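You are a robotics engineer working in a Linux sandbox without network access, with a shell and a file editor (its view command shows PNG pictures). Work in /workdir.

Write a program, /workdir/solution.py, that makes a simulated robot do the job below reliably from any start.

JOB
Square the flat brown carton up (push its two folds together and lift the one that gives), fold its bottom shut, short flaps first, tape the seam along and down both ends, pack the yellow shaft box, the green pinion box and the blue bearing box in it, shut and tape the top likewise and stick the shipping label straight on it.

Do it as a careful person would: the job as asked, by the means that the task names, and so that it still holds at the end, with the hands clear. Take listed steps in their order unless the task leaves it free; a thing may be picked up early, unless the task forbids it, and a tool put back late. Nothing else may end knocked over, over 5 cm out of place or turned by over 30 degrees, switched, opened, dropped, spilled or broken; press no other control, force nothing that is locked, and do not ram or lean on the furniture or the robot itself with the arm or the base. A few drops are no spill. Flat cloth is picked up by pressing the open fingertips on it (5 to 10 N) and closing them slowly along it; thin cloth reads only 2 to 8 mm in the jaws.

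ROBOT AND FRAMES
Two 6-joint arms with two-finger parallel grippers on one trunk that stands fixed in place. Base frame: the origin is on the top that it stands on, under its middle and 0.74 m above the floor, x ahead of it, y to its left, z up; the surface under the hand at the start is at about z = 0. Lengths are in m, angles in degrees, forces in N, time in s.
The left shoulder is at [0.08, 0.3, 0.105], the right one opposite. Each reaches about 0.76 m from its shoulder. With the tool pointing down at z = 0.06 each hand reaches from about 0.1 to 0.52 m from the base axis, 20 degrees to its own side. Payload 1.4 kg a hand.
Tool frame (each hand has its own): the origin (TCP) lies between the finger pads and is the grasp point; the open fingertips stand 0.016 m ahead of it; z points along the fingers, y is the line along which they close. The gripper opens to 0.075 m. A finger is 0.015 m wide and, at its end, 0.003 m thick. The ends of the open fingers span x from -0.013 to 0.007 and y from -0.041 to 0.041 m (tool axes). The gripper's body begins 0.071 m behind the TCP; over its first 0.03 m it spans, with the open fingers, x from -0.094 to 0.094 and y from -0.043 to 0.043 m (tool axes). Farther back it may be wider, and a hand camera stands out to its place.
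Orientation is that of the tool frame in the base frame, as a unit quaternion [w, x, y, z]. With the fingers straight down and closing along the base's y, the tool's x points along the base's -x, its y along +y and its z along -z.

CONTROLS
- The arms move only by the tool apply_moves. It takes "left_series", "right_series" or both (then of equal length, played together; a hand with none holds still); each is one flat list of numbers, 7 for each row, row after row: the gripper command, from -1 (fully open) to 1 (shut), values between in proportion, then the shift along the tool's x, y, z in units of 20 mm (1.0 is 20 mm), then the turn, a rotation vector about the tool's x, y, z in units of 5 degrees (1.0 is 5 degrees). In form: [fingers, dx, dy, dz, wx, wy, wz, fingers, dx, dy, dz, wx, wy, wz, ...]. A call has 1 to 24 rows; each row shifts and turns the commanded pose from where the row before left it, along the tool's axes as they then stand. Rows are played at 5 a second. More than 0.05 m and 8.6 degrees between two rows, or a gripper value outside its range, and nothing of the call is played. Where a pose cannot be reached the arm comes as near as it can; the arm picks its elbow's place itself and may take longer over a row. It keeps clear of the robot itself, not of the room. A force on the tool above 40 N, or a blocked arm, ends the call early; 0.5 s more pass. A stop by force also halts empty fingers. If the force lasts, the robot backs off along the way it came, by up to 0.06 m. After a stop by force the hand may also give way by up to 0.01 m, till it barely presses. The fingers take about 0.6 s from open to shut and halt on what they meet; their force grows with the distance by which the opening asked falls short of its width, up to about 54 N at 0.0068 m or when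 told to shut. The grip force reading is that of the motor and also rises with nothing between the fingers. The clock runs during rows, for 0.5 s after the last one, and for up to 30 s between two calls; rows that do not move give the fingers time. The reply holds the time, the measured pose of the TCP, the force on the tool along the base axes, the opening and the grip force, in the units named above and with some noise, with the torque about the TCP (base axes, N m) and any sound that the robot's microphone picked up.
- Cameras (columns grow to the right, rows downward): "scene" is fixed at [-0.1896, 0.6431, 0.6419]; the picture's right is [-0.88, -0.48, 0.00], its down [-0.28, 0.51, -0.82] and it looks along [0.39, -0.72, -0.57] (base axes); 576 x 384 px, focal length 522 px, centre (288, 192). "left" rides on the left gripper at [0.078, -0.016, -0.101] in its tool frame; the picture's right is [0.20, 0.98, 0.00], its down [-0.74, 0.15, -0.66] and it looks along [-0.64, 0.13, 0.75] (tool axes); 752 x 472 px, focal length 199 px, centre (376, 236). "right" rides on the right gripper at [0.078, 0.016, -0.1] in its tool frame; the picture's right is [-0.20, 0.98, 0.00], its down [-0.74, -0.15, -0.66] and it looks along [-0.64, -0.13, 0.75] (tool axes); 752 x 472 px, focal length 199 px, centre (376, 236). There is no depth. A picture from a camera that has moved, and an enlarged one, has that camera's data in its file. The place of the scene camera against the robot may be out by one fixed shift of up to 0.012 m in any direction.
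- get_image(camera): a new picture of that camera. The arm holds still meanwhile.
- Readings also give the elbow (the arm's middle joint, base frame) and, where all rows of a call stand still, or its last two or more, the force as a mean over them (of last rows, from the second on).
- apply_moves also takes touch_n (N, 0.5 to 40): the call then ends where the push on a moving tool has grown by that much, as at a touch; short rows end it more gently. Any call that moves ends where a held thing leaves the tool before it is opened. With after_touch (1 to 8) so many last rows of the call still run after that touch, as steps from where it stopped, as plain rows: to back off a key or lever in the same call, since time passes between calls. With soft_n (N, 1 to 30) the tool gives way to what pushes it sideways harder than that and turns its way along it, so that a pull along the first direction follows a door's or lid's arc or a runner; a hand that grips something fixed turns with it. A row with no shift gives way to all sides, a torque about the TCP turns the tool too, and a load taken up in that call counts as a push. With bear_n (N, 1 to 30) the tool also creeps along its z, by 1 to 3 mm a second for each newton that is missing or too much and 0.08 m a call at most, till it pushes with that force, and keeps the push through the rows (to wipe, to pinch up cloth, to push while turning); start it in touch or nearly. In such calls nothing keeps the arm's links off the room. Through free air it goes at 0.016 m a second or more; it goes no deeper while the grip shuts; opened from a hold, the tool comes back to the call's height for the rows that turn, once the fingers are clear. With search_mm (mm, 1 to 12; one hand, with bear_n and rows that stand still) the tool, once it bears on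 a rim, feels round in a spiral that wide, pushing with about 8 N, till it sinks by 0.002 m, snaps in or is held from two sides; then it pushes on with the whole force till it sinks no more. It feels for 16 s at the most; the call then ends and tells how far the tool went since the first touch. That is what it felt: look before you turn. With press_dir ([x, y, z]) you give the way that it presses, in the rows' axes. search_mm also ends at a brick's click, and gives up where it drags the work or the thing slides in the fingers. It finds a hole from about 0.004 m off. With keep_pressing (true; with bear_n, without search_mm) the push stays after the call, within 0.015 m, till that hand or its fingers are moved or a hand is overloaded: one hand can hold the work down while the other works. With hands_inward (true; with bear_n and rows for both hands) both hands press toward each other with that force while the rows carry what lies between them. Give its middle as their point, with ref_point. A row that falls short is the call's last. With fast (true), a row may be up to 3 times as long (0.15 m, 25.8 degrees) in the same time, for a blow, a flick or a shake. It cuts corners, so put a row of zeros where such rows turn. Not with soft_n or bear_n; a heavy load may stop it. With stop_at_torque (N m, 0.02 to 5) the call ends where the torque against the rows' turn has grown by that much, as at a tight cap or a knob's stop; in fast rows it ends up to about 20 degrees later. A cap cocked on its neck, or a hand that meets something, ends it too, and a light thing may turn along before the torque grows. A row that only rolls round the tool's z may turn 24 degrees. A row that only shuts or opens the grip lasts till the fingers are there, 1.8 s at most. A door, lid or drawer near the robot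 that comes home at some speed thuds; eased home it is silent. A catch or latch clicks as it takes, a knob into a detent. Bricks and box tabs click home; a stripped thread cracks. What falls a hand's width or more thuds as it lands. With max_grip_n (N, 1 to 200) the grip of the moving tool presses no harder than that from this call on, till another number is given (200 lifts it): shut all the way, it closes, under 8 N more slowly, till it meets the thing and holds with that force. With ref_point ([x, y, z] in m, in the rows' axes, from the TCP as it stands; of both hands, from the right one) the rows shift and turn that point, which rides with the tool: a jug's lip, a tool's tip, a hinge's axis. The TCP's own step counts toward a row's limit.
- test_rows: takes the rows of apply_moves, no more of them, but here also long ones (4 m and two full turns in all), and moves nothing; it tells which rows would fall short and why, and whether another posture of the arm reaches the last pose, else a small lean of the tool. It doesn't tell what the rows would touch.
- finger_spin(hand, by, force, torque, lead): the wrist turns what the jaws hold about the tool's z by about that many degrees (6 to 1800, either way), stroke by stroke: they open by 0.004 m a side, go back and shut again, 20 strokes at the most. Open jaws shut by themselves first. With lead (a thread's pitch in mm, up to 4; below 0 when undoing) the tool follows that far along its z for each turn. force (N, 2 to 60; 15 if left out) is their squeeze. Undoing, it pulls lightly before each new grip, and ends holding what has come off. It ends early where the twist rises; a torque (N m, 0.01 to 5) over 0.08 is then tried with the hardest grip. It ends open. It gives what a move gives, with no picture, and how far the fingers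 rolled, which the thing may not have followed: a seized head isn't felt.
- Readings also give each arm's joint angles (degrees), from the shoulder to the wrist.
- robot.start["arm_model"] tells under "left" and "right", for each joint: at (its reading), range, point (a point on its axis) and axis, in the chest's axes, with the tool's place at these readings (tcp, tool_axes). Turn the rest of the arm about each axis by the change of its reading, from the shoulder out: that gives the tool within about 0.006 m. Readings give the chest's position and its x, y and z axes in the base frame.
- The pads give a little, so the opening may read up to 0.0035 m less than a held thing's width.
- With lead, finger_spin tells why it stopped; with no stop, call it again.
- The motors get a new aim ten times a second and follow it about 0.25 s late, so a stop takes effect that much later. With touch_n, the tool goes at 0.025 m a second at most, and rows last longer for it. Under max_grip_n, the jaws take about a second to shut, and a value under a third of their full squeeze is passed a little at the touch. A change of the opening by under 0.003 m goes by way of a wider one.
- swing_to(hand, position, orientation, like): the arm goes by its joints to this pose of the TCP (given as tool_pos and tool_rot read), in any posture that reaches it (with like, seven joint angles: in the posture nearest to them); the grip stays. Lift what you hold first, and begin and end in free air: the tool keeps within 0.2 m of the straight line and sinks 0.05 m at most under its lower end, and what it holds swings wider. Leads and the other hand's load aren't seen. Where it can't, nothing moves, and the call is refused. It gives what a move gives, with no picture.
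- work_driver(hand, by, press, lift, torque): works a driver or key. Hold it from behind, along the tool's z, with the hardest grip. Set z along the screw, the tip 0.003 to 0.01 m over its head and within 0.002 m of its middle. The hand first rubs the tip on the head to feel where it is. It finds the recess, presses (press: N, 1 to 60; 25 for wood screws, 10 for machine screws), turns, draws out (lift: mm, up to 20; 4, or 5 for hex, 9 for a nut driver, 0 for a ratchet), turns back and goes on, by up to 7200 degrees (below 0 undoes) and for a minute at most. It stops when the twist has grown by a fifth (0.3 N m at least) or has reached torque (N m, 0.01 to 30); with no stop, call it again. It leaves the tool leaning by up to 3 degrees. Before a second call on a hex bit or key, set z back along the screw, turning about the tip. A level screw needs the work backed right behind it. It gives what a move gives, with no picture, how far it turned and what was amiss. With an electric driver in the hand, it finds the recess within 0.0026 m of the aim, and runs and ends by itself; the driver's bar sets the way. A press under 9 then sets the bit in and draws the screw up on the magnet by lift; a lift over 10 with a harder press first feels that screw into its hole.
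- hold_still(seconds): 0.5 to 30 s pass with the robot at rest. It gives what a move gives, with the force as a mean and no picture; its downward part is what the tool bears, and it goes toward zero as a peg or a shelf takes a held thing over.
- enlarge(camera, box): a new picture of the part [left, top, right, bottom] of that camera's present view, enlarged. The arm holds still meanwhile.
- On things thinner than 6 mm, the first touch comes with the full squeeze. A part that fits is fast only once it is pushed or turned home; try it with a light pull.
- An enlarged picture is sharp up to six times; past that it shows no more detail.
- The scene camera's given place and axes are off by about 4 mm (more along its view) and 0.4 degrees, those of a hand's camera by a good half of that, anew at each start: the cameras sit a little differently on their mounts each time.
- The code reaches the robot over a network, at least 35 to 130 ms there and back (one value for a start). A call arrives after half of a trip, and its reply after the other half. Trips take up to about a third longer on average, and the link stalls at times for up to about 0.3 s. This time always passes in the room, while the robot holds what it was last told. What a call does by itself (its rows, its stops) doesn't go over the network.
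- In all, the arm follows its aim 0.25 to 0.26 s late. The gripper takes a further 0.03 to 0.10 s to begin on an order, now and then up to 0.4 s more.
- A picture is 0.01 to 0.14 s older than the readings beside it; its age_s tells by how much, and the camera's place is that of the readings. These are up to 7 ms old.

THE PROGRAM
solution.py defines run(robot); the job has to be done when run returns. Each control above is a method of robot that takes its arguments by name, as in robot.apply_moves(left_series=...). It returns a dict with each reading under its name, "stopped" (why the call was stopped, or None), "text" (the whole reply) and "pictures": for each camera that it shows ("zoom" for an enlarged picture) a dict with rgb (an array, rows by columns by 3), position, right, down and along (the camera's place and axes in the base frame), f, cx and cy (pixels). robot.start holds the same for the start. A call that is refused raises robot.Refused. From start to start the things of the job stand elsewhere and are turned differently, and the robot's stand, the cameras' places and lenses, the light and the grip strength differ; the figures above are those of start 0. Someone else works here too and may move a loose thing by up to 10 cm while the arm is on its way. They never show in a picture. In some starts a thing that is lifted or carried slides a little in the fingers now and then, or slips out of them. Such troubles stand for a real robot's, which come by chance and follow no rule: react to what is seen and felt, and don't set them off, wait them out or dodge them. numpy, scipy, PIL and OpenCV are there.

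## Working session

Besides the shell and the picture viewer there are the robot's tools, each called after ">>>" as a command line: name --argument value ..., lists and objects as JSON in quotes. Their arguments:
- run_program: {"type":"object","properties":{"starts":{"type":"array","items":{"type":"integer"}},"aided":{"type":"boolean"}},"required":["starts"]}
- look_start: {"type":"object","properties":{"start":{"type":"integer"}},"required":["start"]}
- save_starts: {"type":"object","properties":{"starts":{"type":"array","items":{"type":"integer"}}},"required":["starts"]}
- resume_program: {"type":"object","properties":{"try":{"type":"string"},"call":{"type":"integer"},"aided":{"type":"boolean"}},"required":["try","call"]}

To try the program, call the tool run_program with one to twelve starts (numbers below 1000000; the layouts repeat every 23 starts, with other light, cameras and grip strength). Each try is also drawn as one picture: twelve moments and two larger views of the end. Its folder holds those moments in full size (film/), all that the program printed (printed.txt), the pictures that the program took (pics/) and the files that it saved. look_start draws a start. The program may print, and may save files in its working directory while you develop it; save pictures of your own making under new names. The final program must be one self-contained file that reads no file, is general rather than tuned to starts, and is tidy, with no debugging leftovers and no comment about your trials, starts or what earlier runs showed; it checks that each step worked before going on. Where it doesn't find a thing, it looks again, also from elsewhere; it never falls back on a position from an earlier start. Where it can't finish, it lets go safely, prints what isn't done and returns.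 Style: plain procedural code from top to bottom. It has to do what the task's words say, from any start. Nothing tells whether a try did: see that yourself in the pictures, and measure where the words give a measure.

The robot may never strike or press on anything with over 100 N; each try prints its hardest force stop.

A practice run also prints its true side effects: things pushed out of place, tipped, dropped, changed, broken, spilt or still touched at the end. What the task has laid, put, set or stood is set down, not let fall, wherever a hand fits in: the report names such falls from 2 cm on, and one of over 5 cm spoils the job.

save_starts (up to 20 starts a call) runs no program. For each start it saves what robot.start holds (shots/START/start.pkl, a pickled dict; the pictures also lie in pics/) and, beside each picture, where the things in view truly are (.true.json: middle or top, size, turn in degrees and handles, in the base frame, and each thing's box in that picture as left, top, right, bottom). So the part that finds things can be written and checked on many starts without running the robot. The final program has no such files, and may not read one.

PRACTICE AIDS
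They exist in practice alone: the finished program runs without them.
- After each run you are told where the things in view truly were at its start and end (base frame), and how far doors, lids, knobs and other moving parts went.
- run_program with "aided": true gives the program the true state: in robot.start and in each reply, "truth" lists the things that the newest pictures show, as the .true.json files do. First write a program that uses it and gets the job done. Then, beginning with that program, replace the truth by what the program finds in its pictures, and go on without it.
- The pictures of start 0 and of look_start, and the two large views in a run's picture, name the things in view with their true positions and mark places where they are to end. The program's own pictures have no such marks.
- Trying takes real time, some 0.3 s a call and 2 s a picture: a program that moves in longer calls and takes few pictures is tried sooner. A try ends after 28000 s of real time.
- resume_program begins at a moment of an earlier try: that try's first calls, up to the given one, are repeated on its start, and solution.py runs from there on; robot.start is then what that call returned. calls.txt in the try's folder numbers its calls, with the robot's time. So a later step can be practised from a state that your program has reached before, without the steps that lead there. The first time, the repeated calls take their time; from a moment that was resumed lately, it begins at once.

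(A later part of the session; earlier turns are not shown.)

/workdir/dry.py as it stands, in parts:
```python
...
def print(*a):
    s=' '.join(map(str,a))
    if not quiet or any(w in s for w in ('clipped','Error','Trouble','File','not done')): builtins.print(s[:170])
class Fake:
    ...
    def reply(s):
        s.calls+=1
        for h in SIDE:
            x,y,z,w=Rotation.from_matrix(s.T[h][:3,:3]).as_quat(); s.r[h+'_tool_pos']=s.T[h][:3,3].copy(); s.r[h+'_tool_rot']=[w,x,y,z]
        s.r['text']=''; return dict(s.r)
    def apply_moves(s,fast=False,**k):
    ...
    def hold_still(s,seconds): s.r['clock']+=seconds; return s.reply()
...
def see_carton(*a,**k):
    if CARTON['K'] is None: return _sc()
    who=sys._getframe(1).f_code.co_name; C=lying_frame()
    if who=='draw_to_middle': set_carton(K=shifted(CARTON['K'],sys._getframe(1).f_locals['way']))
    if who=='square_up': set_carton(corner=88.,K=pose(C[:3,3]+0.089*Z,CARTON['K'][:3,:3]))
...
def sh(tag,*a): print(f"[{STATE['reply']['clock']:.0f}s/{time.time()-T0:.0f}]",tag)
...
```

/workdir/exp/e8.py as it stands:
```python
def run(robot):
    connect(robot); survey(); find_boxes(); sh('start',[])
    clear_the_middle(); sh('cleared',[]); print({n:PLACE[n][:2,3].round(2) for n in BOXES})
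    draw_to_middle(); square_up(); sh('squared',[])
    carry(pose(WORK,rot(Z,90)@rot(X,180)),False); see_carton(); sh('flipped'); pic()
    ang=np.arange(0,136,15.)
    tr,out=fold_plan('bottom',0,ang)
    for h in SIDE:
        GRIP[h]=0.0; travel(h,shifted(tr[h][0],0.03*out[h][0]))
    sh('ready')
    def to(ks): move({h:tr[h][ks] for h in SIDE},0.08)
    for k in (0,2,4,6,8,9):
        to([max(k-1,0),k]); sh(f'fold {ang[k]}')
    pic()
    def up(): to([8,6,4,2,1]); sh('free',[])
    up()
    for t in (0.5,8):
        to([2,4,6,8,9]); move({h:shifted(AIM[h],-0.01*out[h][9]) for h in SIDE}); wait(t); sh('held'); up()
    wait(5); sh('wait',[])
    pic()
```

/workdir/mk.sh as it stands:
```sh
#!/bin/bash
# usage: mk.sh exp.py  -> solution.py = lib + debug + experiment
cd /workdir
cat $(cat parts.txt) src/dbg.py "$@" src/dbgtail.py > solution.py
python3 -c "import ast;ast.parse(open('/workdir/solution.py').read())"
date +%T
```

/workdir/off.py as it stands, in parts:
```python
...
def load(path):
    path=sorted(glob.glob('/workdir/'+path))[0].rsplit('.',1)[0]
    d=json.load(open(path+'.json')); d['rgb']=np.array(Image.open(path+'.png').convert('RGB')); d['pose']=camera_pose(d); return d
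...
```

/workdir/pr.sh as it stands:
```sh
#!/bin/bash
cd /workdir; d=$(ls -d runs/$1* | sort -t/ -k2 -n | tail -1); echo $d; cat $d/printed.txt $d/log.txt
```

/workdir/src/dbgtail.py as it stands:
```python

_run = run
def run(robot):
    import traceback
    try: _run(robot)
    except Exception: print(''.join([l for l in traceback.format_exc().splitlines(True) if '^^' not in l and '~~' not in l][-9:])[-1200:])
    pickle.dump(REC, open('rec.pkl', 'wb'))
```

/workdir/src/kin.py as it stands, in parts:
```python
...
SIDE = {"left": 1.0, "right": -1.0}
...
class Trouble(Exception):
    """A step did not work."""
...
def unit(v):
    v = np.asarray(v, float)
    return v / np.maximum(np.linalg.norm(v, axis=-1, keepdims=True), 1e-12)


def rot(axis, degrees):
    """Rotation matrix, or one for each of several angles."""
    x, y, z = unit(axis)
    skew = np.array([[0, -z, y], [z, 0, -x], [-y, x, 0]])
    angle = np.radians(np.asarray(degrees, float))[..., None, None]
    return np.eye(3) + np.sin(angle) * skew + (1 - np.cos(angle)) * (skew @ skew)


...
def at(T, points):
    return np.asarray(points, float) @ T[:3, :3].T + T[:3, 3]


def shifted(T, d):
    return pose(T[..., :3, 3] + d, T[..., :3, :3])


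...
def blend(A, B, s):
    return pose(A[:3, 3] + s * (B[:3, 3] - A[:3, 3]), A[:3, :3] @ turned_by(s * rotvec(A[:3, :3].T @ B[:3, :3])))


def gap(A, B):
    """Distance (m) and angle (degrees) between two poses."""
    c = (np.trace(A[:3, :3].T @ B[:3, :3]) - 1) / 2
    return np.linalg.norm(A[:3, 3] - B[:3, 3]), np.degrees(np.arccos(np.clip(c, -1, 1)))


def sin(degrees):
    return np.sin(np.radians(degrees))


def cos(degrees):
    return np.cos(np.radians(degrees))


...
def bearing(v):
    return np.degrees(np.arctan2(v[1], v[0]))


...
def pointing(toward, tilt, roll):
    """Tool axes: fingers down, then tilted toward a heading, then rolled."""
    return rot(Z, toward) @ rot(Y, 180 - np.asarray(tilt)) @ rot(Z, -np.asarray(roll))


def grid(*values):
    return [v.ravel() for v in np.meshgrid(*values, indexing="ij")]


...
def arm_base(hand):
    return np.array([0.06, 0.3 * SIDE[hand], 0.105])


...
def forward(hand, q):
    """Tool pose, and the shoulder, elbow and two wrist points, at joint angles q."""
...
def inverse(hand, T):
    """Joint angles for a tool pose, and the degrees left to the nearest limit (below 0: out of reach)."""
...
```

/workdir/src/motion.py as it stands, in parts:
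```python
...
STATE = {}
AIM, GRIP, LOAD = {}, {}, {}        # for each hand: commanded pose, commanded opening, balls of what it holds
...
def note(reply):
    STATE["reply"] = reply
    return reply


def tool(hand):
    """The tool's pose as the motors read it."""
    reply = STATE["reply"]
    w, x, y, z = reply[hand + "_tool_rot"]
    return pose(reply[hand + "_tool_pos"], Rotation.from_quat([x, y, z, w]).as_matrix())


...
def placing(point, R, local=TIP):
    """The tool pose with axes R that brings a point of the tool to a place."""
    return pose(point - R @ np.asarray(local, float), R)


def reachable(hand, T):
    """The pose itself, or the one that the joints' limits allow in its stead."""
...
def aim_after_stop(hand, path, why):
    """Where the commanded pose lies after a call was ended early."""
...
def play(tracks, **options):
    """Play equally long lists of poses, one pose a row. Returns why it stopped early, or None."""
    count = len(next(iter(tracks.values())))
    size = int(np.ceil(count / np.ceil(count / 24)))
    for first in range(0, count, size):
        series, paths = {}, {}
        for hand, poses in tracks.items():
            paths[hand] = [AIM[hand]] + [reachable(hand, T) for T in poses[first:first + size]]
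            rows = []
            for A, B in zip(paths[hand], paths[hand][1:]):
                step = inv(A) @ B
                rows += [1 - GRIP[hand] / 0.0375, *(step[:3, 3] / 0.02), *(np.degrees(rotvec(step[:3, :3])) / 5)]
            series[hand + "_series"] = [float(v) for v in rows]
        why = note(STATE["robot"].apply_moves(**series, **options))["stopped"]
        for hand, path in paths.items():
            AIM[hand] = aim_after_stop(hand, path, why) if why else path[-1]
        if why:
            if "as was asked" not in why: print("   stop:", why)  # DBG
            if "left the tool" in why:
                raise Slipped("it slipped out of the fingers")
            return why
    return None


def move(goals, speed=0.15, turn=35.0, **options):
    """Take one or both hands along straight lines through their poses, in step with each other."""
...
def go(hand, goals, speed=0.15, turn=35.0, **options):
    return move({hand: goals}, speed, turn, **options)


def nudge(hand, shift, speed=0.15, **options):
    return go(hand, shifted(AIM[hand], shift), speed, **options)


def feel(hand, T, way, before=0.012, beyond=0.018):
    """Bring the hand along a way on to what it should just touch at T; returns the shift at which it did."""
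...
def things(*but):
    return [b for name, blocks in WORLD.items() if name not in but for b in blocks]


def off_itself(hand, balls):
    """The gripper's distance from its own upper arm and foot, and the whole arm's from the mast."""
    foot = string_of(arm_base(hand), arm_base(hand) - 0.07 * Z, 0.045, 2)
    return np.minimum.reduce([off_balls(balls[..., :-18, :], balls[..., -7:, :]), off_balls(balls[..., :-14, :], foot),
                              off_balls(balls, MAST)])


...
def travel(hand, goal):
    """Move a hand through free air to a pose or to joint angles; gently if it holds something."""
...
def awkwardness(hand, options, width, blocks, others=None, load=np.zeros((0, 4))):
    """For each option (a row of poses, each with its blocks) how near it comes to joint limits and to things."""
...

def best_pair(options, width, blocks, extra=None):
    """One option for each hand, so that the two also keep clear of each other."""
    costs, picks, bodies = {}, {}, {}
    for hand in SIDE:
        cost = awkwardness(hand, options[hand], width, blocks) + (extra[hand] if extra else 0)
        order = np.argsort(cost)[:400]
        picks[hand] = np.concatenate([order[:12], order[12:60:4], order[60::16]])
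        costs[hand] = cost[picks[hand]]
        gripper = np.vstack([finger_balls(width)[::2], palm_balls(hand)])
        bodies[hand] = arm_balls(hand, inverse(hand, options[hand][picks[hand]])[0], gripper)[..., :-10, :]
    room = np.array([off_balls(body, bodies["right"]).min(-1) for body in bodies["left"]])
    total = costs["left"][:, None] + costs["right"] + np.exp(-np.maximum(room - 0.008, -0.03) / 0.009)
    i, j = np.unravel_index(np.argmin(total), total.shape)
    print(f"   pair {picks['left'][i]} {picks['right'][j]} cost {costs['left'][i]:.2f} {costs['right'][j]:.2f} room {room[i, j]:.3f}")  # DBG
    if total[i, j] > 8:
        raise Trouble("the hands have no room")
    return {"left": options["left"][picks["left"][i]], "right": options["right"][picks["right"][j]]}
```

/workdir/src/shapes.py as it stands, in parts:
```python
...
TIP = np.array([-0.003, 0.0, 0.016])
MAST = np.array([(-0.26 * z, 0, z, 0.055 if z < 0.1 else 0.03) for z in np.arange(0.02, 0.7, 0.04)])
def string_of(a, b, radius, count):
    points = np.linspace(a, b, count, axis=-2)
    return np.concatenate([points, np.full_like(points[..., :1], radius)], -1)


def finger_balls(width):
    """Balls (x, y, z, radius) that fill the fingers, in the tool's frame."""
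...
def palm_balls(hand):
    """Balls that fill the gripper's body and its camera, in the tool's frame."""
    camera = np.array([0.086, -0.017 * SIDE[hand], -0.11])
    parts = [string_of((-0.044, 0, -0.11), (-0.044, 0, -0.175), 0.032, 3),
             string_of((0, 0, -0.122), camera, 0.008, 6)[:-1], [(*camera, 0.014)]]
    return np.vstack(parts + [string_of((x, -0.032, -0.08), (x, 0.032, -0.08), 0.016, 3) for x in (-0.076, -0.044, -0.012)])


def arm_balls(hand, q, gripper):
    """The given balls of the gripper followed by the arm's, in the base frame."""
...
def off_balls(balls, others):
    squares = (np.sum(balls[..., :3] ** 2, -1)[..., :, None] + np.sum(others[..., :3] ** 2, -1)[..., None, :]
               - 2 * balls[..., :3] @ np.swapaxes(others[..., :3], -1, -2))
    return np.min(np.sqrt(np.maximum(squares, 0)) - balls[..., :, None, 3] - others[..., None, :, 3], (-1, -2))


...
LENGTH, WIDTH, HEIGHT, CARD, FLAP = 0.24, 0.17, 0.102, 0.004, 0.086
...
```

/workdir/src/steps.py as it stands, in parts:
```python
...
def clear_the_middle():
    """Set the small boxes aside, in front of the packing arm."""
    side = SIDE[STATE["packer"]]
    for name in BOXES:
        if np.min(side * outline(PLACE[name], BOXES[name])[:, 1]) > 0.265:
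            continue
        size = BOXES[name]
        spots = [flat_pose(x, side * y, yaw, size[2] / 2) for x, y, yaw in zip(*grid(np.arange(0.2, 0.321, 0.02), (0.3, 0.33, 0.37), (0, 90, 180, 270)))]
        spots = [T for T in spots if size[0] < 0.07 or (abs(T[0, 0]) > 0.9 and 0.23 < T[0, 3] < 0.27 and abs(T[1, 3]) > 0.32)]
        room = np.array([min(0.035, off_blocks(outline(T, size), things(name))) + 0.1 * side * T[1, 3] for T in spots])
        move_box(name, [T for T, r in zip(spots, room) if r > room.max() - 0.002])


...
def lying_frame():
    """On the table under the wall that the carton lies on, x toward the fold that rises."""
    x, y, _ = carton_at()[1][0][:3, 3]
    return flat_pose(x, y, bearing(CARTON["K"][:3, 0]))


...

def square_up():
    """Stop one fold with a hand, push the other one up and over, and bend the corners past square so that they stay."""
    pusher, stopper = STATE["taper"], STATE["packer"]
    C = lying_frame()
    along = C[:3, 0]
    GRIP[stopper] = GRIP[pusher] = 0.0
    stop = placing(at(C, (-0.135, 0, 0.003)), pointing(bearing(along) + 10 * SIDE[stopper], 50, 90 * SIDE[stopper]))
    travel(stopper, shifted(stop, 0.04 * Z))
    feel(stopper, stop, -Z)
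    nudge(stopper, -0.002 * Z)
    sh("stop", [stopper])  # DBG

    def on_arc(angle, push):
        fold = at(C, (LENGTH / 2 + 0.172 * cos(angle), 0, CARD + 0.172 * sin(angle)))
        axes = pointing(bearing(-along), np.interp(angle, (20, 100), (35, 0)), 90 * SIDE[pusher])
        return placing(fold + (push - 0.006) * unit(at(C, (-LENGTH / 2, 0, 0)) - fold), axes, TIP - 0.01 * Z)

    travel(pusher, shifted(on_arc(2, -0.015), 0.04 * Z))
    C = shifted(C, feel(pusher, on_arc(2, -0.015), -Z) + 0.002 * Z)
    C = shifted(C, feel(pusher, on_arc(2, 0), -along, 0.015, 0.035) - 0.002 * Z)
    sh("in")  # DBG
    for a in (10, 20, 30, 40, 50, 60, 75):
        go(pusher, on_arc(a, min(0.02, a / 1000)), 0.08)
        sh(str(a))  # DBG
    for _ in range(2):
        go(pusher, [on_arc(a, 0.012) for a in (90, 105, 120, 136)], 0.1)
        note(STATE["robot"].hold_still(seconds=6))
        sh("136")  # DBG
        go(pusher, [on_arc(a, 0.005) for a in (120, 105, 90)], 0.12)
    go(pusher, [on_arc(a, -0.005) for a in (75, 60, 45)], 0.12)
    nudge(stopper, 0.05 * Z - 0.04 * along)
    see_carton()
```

```bash
cd /workdir && python3 - <<'E'
s=open('src/motion.py').read()
s=s.replace('''def best_pair(''','''def best_track(hand, options, width, blocks, extra=0.0, others=None):
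    """For each waypoint which of its optional poses to take, so that the joints move little in between."""
    cost = extra + np.array([awkwardness(hand, poses[:, None], width, [b], others) for poses, b in zip(options, blocks)])
    q = inverse(hand, options)[0]
    total, before = cost[0], []
    for k in range(1, len(options)):
        steps = total[:, None] + np.sum(((q[k - 1, :, None, 3:] - q[k, None, :, 3:]) / 70) ** 2, -1)
        before.append(np.argmin(steps, 0))
        total = np.min(steps, 0) + cost[k]
    picks = [np.argmin(total)]
    for links in reversed(before):
        picks.insert(0, links[picks[0]])
    print(f"   track {hand}", np.array(picks), cost[range(len(picks)), picks].round(1))  # DBG
    if cost[range(len(picks)), picks].max() > 6:
        raise Trouble(f"the {hand} hand has no room")
    return picks


def best_pair(''')
s=s.replace('''        why = note(STATE["robot"].apply_moves(**series, **options))["stopped"]
        for hand, path in paths.items():
            AIM[hand] = aim_after_stop(hand, path, why) if why else path[-1]
''','''        reply = note(STATE["robot"].apply_moves(**series, **options))
        why = reply["stopped"]
        for hand, path in paths.items():
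            AIM[hand] = aim_after_stop(hand, path, why) if why else path[-1]
            if f"{hand} hand out of reach" in reply["text"]:
                AIM[hand] = tool(hand)
''')
s=s.replace('''                              off_balls(balls, MAST)])
''','''                              off_balls(balls, MAST)]) - 0.008
''')
s=s.replace('''            paths[hand] = [AIM[hand]] + [reachable(hand, T) for T in poses[first:first + size]]
''','''            paths[hand] = [AIM[hand]]
            for T in poses[first:first + size]:
                T = reachable(hand, T)
                stride = np.max(np.array(gap(paths[hand][-1], T)) / (0.048, 8.4)) / (3 if options.get("fast") else 1)
                paths[hand].append(blend(paths[hand][-1], T, 1 / max(1.0, stride)))
''')
open('src/motion.py','w').write(s)
s=open('src/steps.py').read()
a=s.index("    def on_arc"); b=s.index("    travel(pusher, shifted(on_arc")
s=s[:a]+'''    def on_arc(angle, push, axes=None):
        fold = at(C, (LENGTH / 2 + 0.172 * cos(angle), 0, CARD + 0.172 * sin(angle)))
        point = fold + (push - 0.006) * unit(at(C, (-LENGTH / 2, 0, 0)) - fold)
        return placing(point, held[angle] if axes is None else axes, TIP - 0.01 * Z)

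    angles = (2, 10, 20, 30, 45, 60, 75, 90, 105, 120, 136)
    askew, tilt, lean, roll = grid((-12, 0, 12), np.arange(0, 50, 7), np.arange(-36, 37, 12), (-90, 90))
    axes = rot(along, lean) @ pointing(bearing(-along) + askew, tilt, roll)
    extra = [((tilt - np.interp(a, (20, 100), (35, 0))) / 25) ** 2 + (lean / (35 + a)) ** 2 + (askew / 40) ** 2 for a in angles]
    options = np.array([on_arc(a, 0, axes) for a in angles])
    held = dict(zip(angles, axes[best_track(pusher, shifted(options, 0.01 * (Z + along)), 0.0, [things("carton")] * len(angles), extra)]))
'''+s[b:]
s=s.replace("for a in (10, 20, 30, 40, 50, 60, 75):","for a in (10, 20, 30, 45, 60, 75):")
open('src/steps.py','w').write(s)
E
./mk.sh exp/e8.py; for s in 1 5 19; do python3 dry.py $s | grep -E "track|clip|Trou|Err|pair|clock"; done
```

```text
23:41:50
   track left [189 189 189 173 157 157 143 127 127 113 113] [0.1 0.1 0.2 0.2 0.2 0.1 0.1 0.2 0.2 0.2 0.1]
   pair 164 75 cost 0.26 0.60 room 0.255
   pair 387 202 cost 0.39 0.36 room 0.079
1 clock 150 calls 80 cpu 2
   track left [291 291 289 287 159 157 143 129 127 127 127] [0.8 0.7 0.5 0.3 0.2 0.2 0.2 0.3 0.3 0.2 0.2]
   pair 387 307 cost 0.27 0.95 room 0.255
clipped right [ 0.302 -0.194  0.099] [-12.  31. 114.  88.  54. -52.] -0.1
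   pair 387 202 cost 0.39 0.36 room 0.079
5 clock 151 calls 80 cpu 2
   track left [189 189 189 173 157 157 143 127 127 113 113] [0.1 0.1 0.2 0.2 0.2 0.1 0.1 0.2 0.2 0.2 0.1]
   pair 164 75 cost 0.26 0.60 room 0.255
   pair 387 202 cost 0.39 0.36 room 0.079
19 clock 134 calls 72 cpu 2
```

>>> resume_program --try "021_start5" --call 42 --aided true

```text
start 5: the program ran to its end; ended at 123 s after 39 calls; force stops 0; side effects: none; picture: runs/024_start5/film.png
truly, at the start (base frame, m): flat brown carton middle [0.316, 0.24, 0.002], turned 101.0 degrees; yellow shaft box middle [0.191, 0.015, 0.017], turned -5.0 degrees; flat brown carton inside top [0.359, 0.249, 0.089], turned 101.0 degrees; green pinion box middle [0.181, -0.083, 0.015], turned -57.0 degrees; blue bearing box middle [0.326, -0.017, 0.01], turned 109.0 degrees; shipping label middle [0.085, 0.606, 0.075], turned 89.0 degrees; flat brown carton front bottom flap middle [0.408, 0.258, 0.002], turned to 0.0 degrees (shut 90.0, open 0.0); flat brown carton left bottom flap middle [0.411, 0.223, 0.009], turned to 0.0 degrees (shut 90.0, open 0.0); flat brown carton left wall middle [0.322, 0.206, 0.009], turned to 2.0 degrees (shut 90.0, open 0.0); flat brown carton back bottom flap middle [0.374, 0.425, 0.012], turned to 0.0 degrees (shut 90.0, open 0.0); flat brown carton back wall middle [0.282, 0.407, 0.012], turned to 178.0 degrees (shut 90.0, open 0.0); flat brown carton front top flap middle [0.224, 0.222, 0.002], turned to 0.0 degrees (shut 90.0, open 0.0); flat brown carton left top flap middle [0.234, 0.188, 0.009], turned to 0.0 degrees (shut 90.0, open 0.0); flat brown carton back top flap middle [0.19, 0.388, 0.012], turned to 0.0 degrees (shut 90.0, open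 0.0); red tape gun middle [0.264, 0.67, 0.029], turned -90.0 degrees
truly, at the end (base frame, m): flat brown carton middle [0.281, -0.045, 0.002], turned 106.0 degrees; yellow shaft box middle [0.266, -0.369, 0.017], turned 178.0 degrees; flat brown carton inside top [0.324, -0.033, 0.089], turned 106.0 degrees; green pinion box middle [0.298, -0.299, 0.015], turned -90.0 degrees; blue bearing box middle [0.198, -0.296, 0.01], turned 89.0 degrees; shipping label middle [0.085, 0.606, 0.075], turned 89.0 degrees; flat brown carton left wall middle [0.291, -0.079, 0.009], turned to 2.0 degrees (shut 90.0, open 0.0); flat brown carton back wall middle [0.233, 0.118, 0.012], turned to 178.0 degrees (shut 90.0, open 0.0); flat brown carton left top flap middle [0.205, -0.104, 0.009], turned to -0.3 degrees (shut 90.0, open 0.0); flat brown carton left bottom flap middle [0.377, -0.054, 0.009], turned to 0.0 degrees (shut 90.0, open 0.0); flat brown carton back bottom flap middle [0.323, 0.144, 0.012], turned to 0.1 degrees (shut 90.0, open 0.0); flat brown carton back top flap middle [0.143, 0.091, 0.011], turned to 0.3 degrees (shut 90.0, open 0.0); flat brown carton front top flap middle [0.191, -0.072, 0.002], turned to 0.6 degrees (shut 90.0, open 0.0); flat brown carton front bottom flap middle [0.371, -0.019, 0.002], turned to 0.3 degrees (shut 90.0, open 0.0); leaflet middle [-0.141, 0.305, 0.133], turned 99.0 degrees; label feeder middle [0.052, 0.607, 0.038], turned 89.0 degrees
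truly, parts that move: flat brown carton front bottom flap turns from 90 (shut) to 0 (open) degrees: 0 at the start, 0 to 0.3 on the way, 0.3 at the end; flat brown carton left bottom flap turns from 90 (shut) to 0 (open) degrees: 0 at the start, 0 to 0 on the way, 0 at the end; flat brown carton left wall turns from 90 (shut) to 0 (open) degrees: 2 at the start, 2 to 9.2 on the way, 2 at the end; flat brown carton back bottom flap turns from 90 (shut) to 0 (open) degrees: 0 at the start, 0 to 0.1 on the way, 0.1 at the end; flat brown carton back wall turns from 90 (shut) to 0 (open) degrees: 178 at the start, 170.8 to 178 on the way, 178 at the end; flat brown carton front top flap turns from 90 (shut) to 0 (open) degrees: 0 at the start, 0 to 0.9 on the way, 0.6 at the end; flat brown carton left top flap turns from 90 (shut) to 0 (open) degrees: 0 at the start, -0.3 to 0 on the way, -0.3 at the end; flat brown carton back top flap turns from 90 (shut) to 0 (open) degrees: 0 at the start, 0 to 1.8 on the way, 0.3 at the end
```

```bash
cd /workdir && ./pr.sh | cut -c1-200
```

```text
runs/024_start5
[62s/5] start: | K[0.252 0.06 0.007] yaw104 up-y~0 c2 b[0?,0,0,0] t[0?,0,0,0]
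[73s/26] cleared: | K[0.252 0.06 0.007] yaw104 up-y~0 c2 b[0?,0,0,0] t[0?,0,0,0]
{'yellow shaft box': array([ 0.27, -0.37]), 'green pinion box': array([ 0.3, -0.3]), 'blue bearing box': array([ 0.2, -0.3])}
   touch [0.0024 0.0019] True
[81s/37] stop: r[0.308 -0.155 -0. ] e[1 -1 1] 0d F[-2 0 3] | K[0.252 0.06 0.007] yaw104 up-y~0 c2 b[0?,0,0,0] t[0?,0,0,0]
   track left [291 275 289 287 159 157 143 129 127 127 127] [0.8 0.7 0.5 0.3 0.2 0.2 0.2 0.3 0.3 0.2 0.2]
   touch [0.0061 0.0059] True
   touch [0.0065 0.0081] True
[91s/54] in: l[0.2 0.253 -0.003] e[1 1 -1] 1d F[0 0 1] r[0.308 -0.154 0.001] e[1 -1 2] 0d F[1 -1 0] | K[0.256 0.045 0.007] yaw105 up-y~0 c2 b[0?,0,0,0] t[0?,0,0,0]
[92s/56] 10: l[0.201 0.248 0.014] e[-3 6 -4] 2d F[-2 1 -1] r[0.308 -0.154 0.001] e[1 -1 2] 0d F[2 -1 0] | K[0.255 0.045 0.011] yaw105 up-y~1 c2 b[0?,0,0,0] t[0?,0,0,0]
[93s/58] 20: l[0.2 0.242 0.031] e[-9 18 -15] 7d F[-2 5 -3] r[0.309 -0.156 0.001] e[2 -2 2] 1d F[0 -5 2] | K[0.255 0.041 0.019] yaw106 up-y~3 c2 b[0?,0,0,0] t[0?,0,0,2]
[94s/60] 30: l[0.212 0.217 0.067] e[-1 5 -5] 2d F[2 0 1] r[0.312 -0.159 0.001] e[6 -6 2] 1d F[2 -6 3] | K[0.257 0.037 0.02 ] yaw106 up-y~1 c9 b[0?,0,0,0] t[0?,1,-0,2]
[95s/62] 45: l[0.222 0.184 0.101] e[0 -3 -5] 0d F[1 1 0] r[0.313 -0.159 0.001] e[6 -6 2] 1d F[2 -4 4] | K[0.257 0.037 0.02 ] yaw106 up-y~1 c9 b[0?,0,0,0] t[0?,1,-0,2]
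[96s/65] 60: l[0.231 0.154 0.129] e[-1 -1 -4] 1d F[0 1 -2] r[0.313 -0.159 0.001] e[6 -6 2] 1d F[1 -4 2] | K[0.258 0.037 0.02 ] yaw106 up-y~1 c9 b[0?,0,0,0] t[0?,1,-0,2]
[98s/68] 75: l[0.243 0.114 0.148] e[1 -1 0] 0d F[0 2 -4] r[0.313 -0.159 0.001] e[6 -6 2] 1d F[2 -4 3] | K[0.258 0.037 0.02 ] yaw106 up-y~1 c9 b[0?,0,0,0] t[0?,1,-0,1]
[107s/85] 136: l[0.284 -0.039 0.102] e[0 -1 -3] 0d F[0 1 0] r[0.313 -0.159 0.001] e[7 -6 2] 1d F[2 -4 2] | K[0.258 0.037 0.02 ] yaw106 up-y~1 c9 b[0?,0,0,0] t[0?,1,-0,1]
[118s/103] 136: l[0.283 -0.036 0.103] e[0 2 -2] 0d F[0 1 0] r[0.314 -0.159 0.001] e[7 -6 2] 1d F[2 -4 1] | K[0.258 0.037 0.019] yaw106 up-y~1 c8 b[0?,0,0,0] t[0?,1,-0,1]
[123s/112] squared: | K[0.257 0.036 0.007] yaw106 up-y~0 c2 b[0?,0,0,0] t[0?,1,-0,0]
   pair 203 388 cost 141.80 0.25 room 0.190
  File "solution.py", line 1012, in run
    carry(pose(WORK,rot(Z,90)@rot(X,180)),False); see_carton(); sh('flipped'); pic()
  File "solution.py", line 688, in carry
    tracks, outward = squeeze_plan(goal, long)
  File "solution.py", line 681, in squeeze_plan
    tracks = best_pair(options, 0.05, [carton_at(K=T) + things("carton") for T in [K] + path + [goal]])
  File "solution.py", line 608, in best_pair
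    raise Trouble("the hands have no room")
<run_path>.Trouble: the hands have no room
```

```bash
cd /workdir && python3 - <<'E'
s=open('src/steps.py').read()
a=s.index("def square_up")
s=s[:a]+'''def square_up():
    """Stop one fold with a hand, push the other one up and over, and bend the corners past square so that they stay."""
    pusher, stopper = STATE["taper"], STATE["packer"]
    C = lying_frame()
    along = C[:3, 0]
    GRIP[stopper], GRIP[pusher] = 0.0, 0.075
    stops = placing(at(C, (-0.135, 0, 0.002)), pointing(bearing(along) + 8 * SIDE[stopper], [28, 55], 90 * SIDE[stopper]))
    travel(stopper, shifted(stops[0], 0.04 * Z))
    stops = shifted(stops, feel(stopper, stops[0], -Z) - 0.003 * Z)
    go(stopper, stops[0])
    sh("stop", [stopper])  # DBG

    # The lower finger slides under the fold and lifts it on its pad; later the corner sits between both fingers.
    # Each step: the corner's angle, the tool's tilt, the fold's place in the tool (from the lower tip: back, across), the push.
    steps = np.array([(0, 60, -0.018, -0.009, 0), (4, 60, 0.025, 0, 0), (10, 42, 0.025, 0, 0.008), (20, 38, 0.025, 0, 0.018),
                      (32, 38, 0.025, 0, 0.022), (45, 38, 0.025, 0, 0.022), (60, 40, 0.035, 0.008, 0.018), (75, 42, 0.038, 0.02, 0.014),
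                      (90, 42, 0.037, 0.033, 0.012), (105, 36, 0.029, 0.035, 0.01), (120, 30, 0.022, 0.037, 0.01), (135, 23, 0.015, 0.037, 0.008)])

    def on_arc(step, axes):
        angle, _, back, across, push = step
        fold = at(C, (LENGTH / 2 + 0.172 * cos(angle), 0, CARD + 0.172 * sin(angle)))
        point = fold + push * unit(at(C, (-LENGTH / 2, 0, 0)) - fold)
        return placing(point + (0.0375 - across) * axes[..., 1] * np.sign(axes[..., 2:, 1]), axes, TIP - back * Z)

    askew, extra_tilt, lean, roll = grid((-12, 0, 12), (-8, 0, 8), np.arange(-30, 31, 10), (-90, 90))
    options = np.array([on_arc(step, rot(along, lean) @ pointing(bearing(-along) + askew, step[1] + extra_tilt, roll)) for step in steps])
    extra = [(extra_tilt / 10) ** 2 + (lean / (10 + step[0] / 2)) ** 2 + (askew / 30) ** 2 for step in steps]
    track = options[range(len(steps)), best_track(pusher, shifted(options, 0.01 * Z), 0.075, [things("carton")] * len(steps), extra)]
    travel(pusher, shifted(track[0], 0.04 * Z))
    track[:3] = shifted(track[:3], feel(pusher, track[0], -Z))
    go(pusher, shifted(track[0], -0.03 * along - 0.001 * Z), 0.04)
    sh("in")  # DBG
    for k in range(1, 7):
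        go(pusher, track[k], 0.07)
        sh(str(steps[k, 0]))  # DBG
    move({pusher: track[7], stopper: stops[1]}, 0.07)
    for _ in range(2):
        go(pusher, track[8:], 0.1)
        note(STATE["robot"].hold_still(seconds=6))
        sh("136")  # DBG
        go(pusher, track[-2:6:-1], 0.12)
        sh("back")  # DBG
    go(pusher, shifted(track[7], 0.06 * along + 0.01 * Z))
    nudge(stopper, 0.05 * Z - 0.04 * along)
    see_carton()
'''
s=s.replace("(0, 60, -0.018, -0.009, 0)","(0, 60, -0.016, 0.009, 0)")
s=s.replace("> 0.265:","> 0.255:")
open('src/steps.py','w').write(s)
E
./mk.sh exp/e8.py; for s in 1 5 19; do python3 dry.py $s | grep -E "track|clip|Trou|Err|pair|clock"; done
```

```text
23:45:08
   track left [63 63 63 63 63 63 63 63 63 63 63 63] [0.3 0.3 0.1 0.1 0.1 0.1 0.1 0.  0.  0.  0.  0. ]
   pair 164 75 cost 0.26 0.60 room 0.255
   pair 387 202 cost 0.39 0.36 room 0.079
1 clock 148 calls 80 cpu 2
   track left [ 21  93 105  63  63  63  63  63  63  63  63  63] [1.2 2.3 0.3 0.1 0.  0.  0.  0.  0.  0.  0.  0. ]
   pair 387 307 cost 0.27 0.95 room 0.255
clipped right [ 0.302 -0.194  0.099] [-12.  31. 114.  88.  54. -52.] -0.1
   pair 387 202 cost 0.39 0.36 room 0.079
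5 clock 149 calls 80 cpu 1
   track left [105  63  63  63  63  63  63  63  63  63  63  63] [0.7 0.3 0.1 0.1 0.1 0.1 0.1 0.  0.  0.  0.  0. ]
   pair 164 75 cost 0.26 0.60 room 0.255
   pair 387 202 cost 0.39 0.36 room 0.079
19 clock 121 calls 63 cpu 1
```

>>> resume_program --try "021_start5" --call 42 --aided true

```text
start 5: the program ran to its end; ended at 99 s after 27 calls; force stops 0; side effects: none; picture: runs/025_start5/film.png
truly, at the start (base frame, m): flat brown carton middle [0.316, 0.24, 0.002], turned 101.0 degrees; yellow shaft box middle [0.191, 0.015, 0.017], turned -5.0 degrees; flat brown carton inside top [0.359, 0.249, 0.089], turned 101.0 degrees; green pinion box middle [0.181, -0.083, 0.015], turned -57.0 degrees; blue bearing box middle [0.326, -0.017, 0.01], turned 109.0 degrees; shipping label middle [0.085, 0.606, 0.075], turned 89.0 degrees; flat brown carton front bottom flap middle [0.408, 0.258, 0.002], turned to 0.0 degrees (shut 90.0, open 0.0); flat brown carton left bottom flap middle [0.411, 0.223, 0.009], turned to 0.0 degrees (shut 90.0, open 0.0); flat brown carton left wall middle [0.322, 0.206, 0.009], turned to 2.0 degrees (shut 90.0, open 0.0); flat brown carton back bottom flap middle [0.374, 0.425, 0.012], turned to 0.0 degrees (shut 90.0, open 0.0); flat brown carton back wall middle [0.282, 0.407, 0.012], turned to 178.0 degrees (shut 90.0, open 0.0); flat brown carton front top flap middle [0.224, 0.222, 0.002], turned to 0.0 degrees (shut 90.0, open 0.0); flat brown carton left top flap middle [0.234, 0.188, 0.009], turned to 0.0 degrees (shut 90.0, open 0.0); flat brown carton back top flap middle [0.19, 0.388, 0.012], turned to 0.0 degrees (shut 90.0, open 0.0); red tape gun middle [0.264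, 0.67, 0.029], turned -90.0 degrees
truly, at the end (base frame, m): flat brown carton middle [0.273, -0.023, 0.002], turned 104.0 degrees; yellow shaft box middle [0.266, -0.369, 0.017], turned 178.0 degrees; flat brown carton inside top [0.316, -0.012, 0.089], turned 104.0 degrees; green pinion box middle [0.3, -0.292, 0.015], turned -92.0 degrees; blue bearing box middle [0.198, -0.296, 0.01], turned 89.0 degrees; shipping label middle [0.085, 0.606, 0.075], turned 89.0 degrees; flat brown carton left wall middle [0.282, -0.057, 0.009], turned to 2.0 degrees (shut 90.0, open 0.0); flat brown carton back wall middle [0.231, 0.142, 0.012], turned to 178.0 degrees (shut 90.0, open 0.0); flat brown carton left top flap middle [0.195, -0.079, 0.009], turned to 0.0 degrees (shut 90.0, open 0.0); flat brown carton left bottom flap middle [0.369, -0.034, 0.009], turned to 0.0 degrees (shut 90.0, open 0.0); flat brown carton back bottom flap middle [0.322, 0.165, 0.012], turned to 0.0 degrees (shut 90.0, open 0.0); flat brown carton back top flap middle [0.14, 0.118, 0.012], turned to 0.0 degrees (shut 90.0, open 0.0); flat brown carton front top flap middle [0.182, -0.046, 0.002], turned to 0.1 degrees (shut 90.0, open 0.0); flat brown carton front bottom flap middle [0.364, 0.001, 0.002], turned to 0.0 degrees (shut 90.0, open 0.0); leaflet middle [-0.141, 0.305, 0.133], turned 99.0 degrees; label feeder middle [0.052, 0.607, 0.038], turned 89.0 degrees
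truly, parts that move: flat brown carton front bottom flap turns from 90 (shut) to 0 (open) degrees: 0 at the start, 0 to 0 on the way, 0 at the end; flat brown carton left bottom flap turns from 90 (shut) to 0 (open) degrees: 0 at the start, 0 to 0 on the way, 0 at the end; flat brown carton left wall turns from 90 (shut) to 0 (open) degrees: 2 at the start, 2 to 2 on the way, 2 at the end; flat brown carton back bottom flap turns from 90 (shut) to 0 (open) degrees: 0 at the start, 0 to 0 on the way, 0 at the end; flat brown carton back wall turns from 90 (shut) to 0 (open) degrees: 178 at the start, 178 to 178 on the way, 178 at the end; flat brown carton front top flap turns from 90 (shut) to 0 (open) degrees: 0 at the start, 0 to 0.1 on the way, 0.1 at the end; flat brown carton left top flap turns from 90 (shut) to 0 (open) degrees: 0 at the start, 0 to 0 on the way, 0 at the end; flat brown carton back top flap turns from 90 (shut) to 0 (open) degrees: 0 at the start, 0 to 0 on the way, 0 at the end
```

```bash
cd /workdir && ./pr.sh | cut -c1-200
```

```text
runs/025_start5
[62s/5] start: | K[0.252 0.06 0.007] yaw104 up-y~0 c2 b[0?,0,0,0] t[0?,0,0,0]
[62s/5] cleared: | K[0.252 0.06 0.007] yaw104 up-y~0 c2 b[0?,0,0,0] t[0?,0,0,0]
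{'yellow shaft box': array([ 0.27, -0.37]), 'green pinion box': array([ 0.3 , -0.29]), 'blue bearing box': array([ 0.2, -0.3])}
   touch [0.0014 0.0009] True
[70s/13] stop: r[0.306 -0.154 0.001] e[0 0 3] 0d F[0 -1 2] | K[0.252 0.06 0.007] yaw104 up-y~0 c2 b[0?,0,0,0] t[0?,0,0,0]
   track left [ 35  93 105  63  63  63  63  63  63  63  63  63] [2.  2.3 0.3 0.  0.  0.  0.  0.  0.  0.  0.  0. ]
clipped left [0.197 0.279 0.082] [ 38.  17. 130.  89. -49. -62.] -0.6
   TEXT 72 left hand out of reach, approached as far as the arm can: row 11 (row 11: the arm would meet the robot's body; short by 0.006 m and 3.0 degrees)
   TEXT 73 left hand out of reach, approached as far as the arm can: row 1 (row 1: the arm would meet the robot's body; short by 0.028 m and 5.0 degrees)
   TEXT 74 left hand out of reach, approached as far as the arm can: row 1 (row 1: the arm would meet the robot's body; short by 0.004 m and 0.0 degrees)
   touch [-0.0356] False
   TEXT 75 left hand out of reach, approached as far as the arm can: row 1 (row 1: the arm would meet the robot's body; short by 0.006 m and 1.0 degrees)
[75s/19] in: l[0.208 0.27 0.072] e[0 0 0] 0d F[0 0 0] r[0.306 -0.154 0.001] e[0 0 3] 0d F[0 -1 2] | K[0.252 0.06 0.007] yaw104 up-y~0 c2 b[0?,0,0,0] t[0?,0,0,0]
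   TEXT 76 left hand out of reach, approached as far as the arm can: row 1 (row 1: the arm would meet the robot's body; short by 0.01 m and 6.0 degrees)
[76s/20] 4.0: l[0.208 0.27 0.072] e[0 0 0] 0d F[-1 -1 0] r[0.306 -0.154 0.001] e[0 0 3] 0d F[0 0 2] | K[0.252 0.06 0.007] yaw104 up-y~0 c2 b[0?,0,0,0] t[0?,0,0,0]
   TEXT 77 left hand out of reach, approached as far as the arm can: row 1 (row 1: the arm would meet the robot's body; short by 0.014 m and 7.0 degrees)
[77s/21] 10.0: l[0.208 0.27 0.072] e[0 0 0] 0d F[0 0 0] r[0.306 -0.154 0.001] e[0 0 3] 0d F[0 0 2] | K[0.252 0.06 0.007] yaw104 up-y~0 c2 b[0?,0,0,0] t[0?,0,0,0]
   TEXT 77 left hand out of reach, approached as far as the arm can: row 1 (row 1: the arm would meet the robot's body; short by 0.012 m and 4.0 degrees)
[77s/23] 20.0: l[0.208 0.27 0.072] e[0 0 0] 0d F[0 0 0] r[0.306 -0.154 0.001] e[0 0 3] 0d F[0 -1 2] | K[0.252 0.06 0.007] yaw104 up-y~0 c2 b[0?,0,0,0] t[0?,0,0,0]
   TEXT 78 left hand out of reach, approached as far as the arm can: row 1 (row 1: the arm would meet the robot's body; short by 0.014 m and 4.0 degrees)
[78s/24] 32.0: l[0.208 0.27 0.072] e[0 0 0] 0d F[0 0 0] r[0.306 -0.154 0.001] e[0 0 3] 0d F[1 0 2] | K[0.252 0.06 0.007] yaw104 up-y~0 c2 b[0?,0,0,0] t[0?,0,0,0]
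   TEXT 79 left hand out of reach, approached as far as the arm can: row 1 (row 1: the arm would meet the robot's body; short by 0.013 m and 3.0 degrees)
[79s/25] 45.0: l[0.208 0.27 0.072] e[0 0 0] 0d F[0 0 1] r[0.306 -0.154 0.001] e[0 0 3] 0d F[-1 0 2] | K[0.252 0.06 0.007] yaw104 up-y~0 c2 b[0?,0,0,0] t[0?,0,0,0]
   TEXT 80 left hand out of reach, approached as far as the arm can: row 1 (row 1: the arm would meet the robot's body; short by 0.013 m and 2.0 degrees)
[80s/26] 60.0: l[0.208 0.27 0.072] e[0 0 0] 0d F[-1 0 0] r[0.306 -0.154 0.001] e[0 0 3] 0d F[0 0 2] | K[0.252 0.06 0.007] yaw104 up-y~0 c2 b[0?,0,0,0] t[0?,0,0,0]
   TEXT 81 left hand out of reach, approached as far as the arm can: row 1 (row 1: the arm would meet the robot's body; short by 0.014 m and 2.0 degrees)
   TEXT 82 left hand out of reach, approached as far as the arm can: row 1 (row 1: the arm would meet the robot's body; short by 0.02 m and 2.0 degrees)
[88s/37] 136: l[0.208 0.27 0.072] e[0 0 0] 0d F[0 0 0] r[0.307 -0.154 0. ] e[0 -1 2] 26d F[0 0 2] | K[0.252 0.06 0.007] yaw104 up-y~0 c2 b[0?,0,0,0] t[0?,0,0,0]
   TEXT 89 left hand out of reach, approached as far as the arm can: row 1 (row 1: the arm would meet the robot's body; short by 0.023 m and 3.0 degrees)
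[89s/39] back: l[0.208 0.27 0.072] e[0 0 0] 0d F[-1 -1 0] r[0.307 -0.154 0. ] e[0 -1 2] 26d F[0 -2 2] | K[0.252 0.06 0.007] yaw104 up-y~0 c2 b[0?,0,0,0] t[0?,0,0,0]
   TEXT 90 left hand out of reach, approached as far as the arm can: row 1 (row 1: the arm would meet the robot's body; short by 0.019 m and 2.0 degrees)
[96s/45] 136: l[0.208 0.269 0.072] e[0 0 0] 0d F[0 0 0] r[0.307 -0.154 0. ] e[0 -1 2] 26d F[0 0 2] | K[0.252 0.06 0.007] yaw104 up-y~0 c2 b[0?,0,0,0] t[0?,0,0,0]
   TEXT 97 left hand out of reach, approached as far as the arm can: row 1 (row 1: the arm would meet the robot's body; short by 0.024 m and 3.0 degrees)
[97s/47] back: l[0.208 0.269 0.072] e[0 0 0] 0d F[0 0 1] r[0.307 -0.154 0. ] e[0 -1 2] 26d F[0 -1 3] | K[0.252 0.06 0.007] yaw104 up-y~0 c2 b[0?,0,0,0] t[0?,0,0,0]
   TEXT 98 left hand out of reach, approached as far as the arm can: row 1 (row 1: the arm would meet the robot's body; short by 0.026 m and 4.0 degrees)
[99s/49] squared: | K[0.252 0.06 0.007] yaw104 up-y~0 c2 b[0?,0,0,0] t[0?,0,0,0]
   pair 191 400 cost 137.00 0.24 room 0.192
  File "solution.py", line 1019, in run
    carry(pose(WORK,rot(Z,90)@rot(X,180)),False); see_carton(); sh('flipped'); pic()
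  File "solution.py", line 688, in carry
    tracks, outward = squeeze_plan(goal, long)
  File "solution.py", line 681, in squeeze_plan
    tracks = best_pair(options, 0.05, [carton_at(K=T) + things("carton") for T in [K] + path + [goal]])
  File "solution.py", line 608, in best_pair
    raise Trouble("the hands have no room")
<run_path>.Trouble: the hands have no room
```

```bash
cd /workdir && cat > t.py <<'E'
exec(open('/workdir/off.py').read())
o=pickle.load(open('/workdir/runs/023_start19/tests.pkl','rb'))
D=[]
for i,(h,T,A,O,w,r) in enumerate(o[:260]):
    t=r['text']
    if 'another posture' in t or 'joint' in t: continue
    D.append((T,'body' in t))
edge=[]
for n in ('022','025'):
    for h,c,A,T,F,M,why in pickle.load(open(f'/workdir/runs/{n}_start5/rec.pkl','rb')):
        if h=='left' and ((n=='025' and 72<c<76) or (n=='022' and 82<c<85.5)): edge.append(T)
T=np.array([d[0] for d in D]+edge); y=np.array([d[1] for d in D]); n=len(y)
q=inverse('left',T)[0]; _,(sh,el,wr,ce)=forward('left',q)
hand=string_of(ce,(T@[0,0,0.016,1])[:,:3],0,12); hand2=string_of(ce,(T@[-0.044,0,0.016,1])[:,:3],0,12)
full=arm_balls('left',q,np.vstack([finger_balls(.075),palm_balls('left')]))
foot=string_of(arm_base('left'),arm_base('left')-0.1*Z,0,5); up=string_of(sh,el,0,10)
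F=dict(hf=off_balls(hand,foot),h2f=off_balls(hand2,foot),hu=off_balls(hand,up),ff=off_balls(full[:,:-14],foot),fu=off_balls(full[:,:-18],up),mast=off_balls(full,MAST),me=off_itself('left',full))
for k,v in F.items(): print(k,'ok',np.sort(v[:n][~y])[:6].round(3),'bad',np.sort(v[:n][y])[-10:].round(3),'edge',v[n:].round(3))
for i in np.where(y&(F['me'][:n]>0))[0]: print(T[i,:3,3],q[i].round(0),{k:v[i].round(3) for k,v in F.items()})
print(q[n:].round(0))
E
python3 t.py | sed 's/np.float64//g'
```

```text
hf ok [0.086 0.095 0.109 0.119 0.119 0.121] bad [0.228 0.235 0.246 0.271 0.288 0.292 0.304 0.313 0.33  0.34 ] edge [0.152 0.152 0.153 0.153 0.149 0.149 0.148 0.148 0.148]
h2f ok [0.117 0.117 0.124 0.135 0.138 0.139] bad [0.237 0.249 0.256 0.274 0.289 0.323 0.323 0.332 0.349 0.361] edge [0.189 0.189 0.19  0.189 0.188 0.188 0.187 0.187 0.187]
hu ok [0.07  0.089 0.091 0.102 0.106 0.118] bad [0.215 0.217 0.227 0.246 0.256 0.265 0.269 0.27  0.273 0.284] edge [0.14  0.14  0.141 0.141 0.138 0.138 0.137 0.137 0.137]
ff ok [0.06  0.062 0.073 0.076 0.081 0.082] bad [0.131 0.157 0.18  0.187 0.207 0.208 0.216 0.221 0.231 0.279] edge [0.083 0.083 0.081 0.08  0.082 0.082 0.08  0.08  0.08 ]
fu ok [0.049 0.05  0.053 0.055 0.055 0.059] bad [0.124 0.138 0.139 0.145 0.154 0.156 0.181 0.182 0.211 0.245] edge [0.044 0.044 0.044 0.043 0.05  0.05  0.049 0.049 0.049]
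mast ok [0.005 0.005 0.007 0.01  0.015 0.018] bad [0.217 0.22  0.223 0.226 0.226 0.227 0.234 0.238 0.239 0.239] edge [0.23  0.23  0.23  0.23  0.235 0.235 0.235 0.235 0.235]
me ok [-0.003 -0.003 -0.001  0.002  0.003  0.004] bad [-0.005 -0.005 -0.004 -0.004 -0.003  0.018  0.034  0.039  0.039  0.046] edge [ 0.001  0.001  0.    -0.001  0.003  0.003  0.002  0.002  0.002]
[0.1407 0.4445 0.015 ] [  73.  -21.  147.   55.  -26. -100.] {'hf': (0.16), 'h2f': (0.16), 'hu': (0.14), 'ff': (0.1), 'fu': (0.085), 'mast': (0.18), 'me': (0.039)}
[0.0795 0.1842 0.0278] [-88. -13. 140.  63.  15.  40.] {'hf': (0.116), 'h2f': (0.156), 'hu': (0.121), 'ff': (0.097), 'fu': (0.08), 'mast': (0.044), 'me': (0.034)}
[0.1288 0.4177 0.0167] [ 40. -23. 148.  57.   1. -74.] {'hf': (0.136), 'h2f': (0.14), 'hu': (0.121), 'ff': (0.076), 'fu': (0.064), 'mast': (0.182), 'me': (0.018)}
[0.0683 0.4407 0.0259] [ 64.  21. 124.  79.   5. -68.] {'hf': (0.132), 'h2f': (0.13), 'hu': (0.145), 'ff': (0.099), 'fu': (0.1), 'mast': (0.239), 'me': (0.046)}
[0.1208 0.0981 0.0385] [-28.   3. 147.  54. -46. 100.] {'hf': (0.173), 'h2f': (0.165), 'hu': (0.154), 'ff': (0.091), 'fu': (0.09), 'mast': (0.08), 'me': (0.039)}
[[ 20. -10. 134.  66. -29.  -8.]
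 [ 20. -10. 134.  66. -29.  -8.]
 [ 20. -10. 135.  65. -29.  -8.]
 [ 20. -10. 135.  64. -29.  -8.]
 [ 37.  14. 128.  86. -49. -61.]
 [ 37.  14. 128.  86. -49. -61.]
 [ 37.  15. 129.  86. -49. -61.]
 [ 37.  15. 129.  86. -49. -61.]
 [ 37.  15. 129.  86. -49. -61.]]
```

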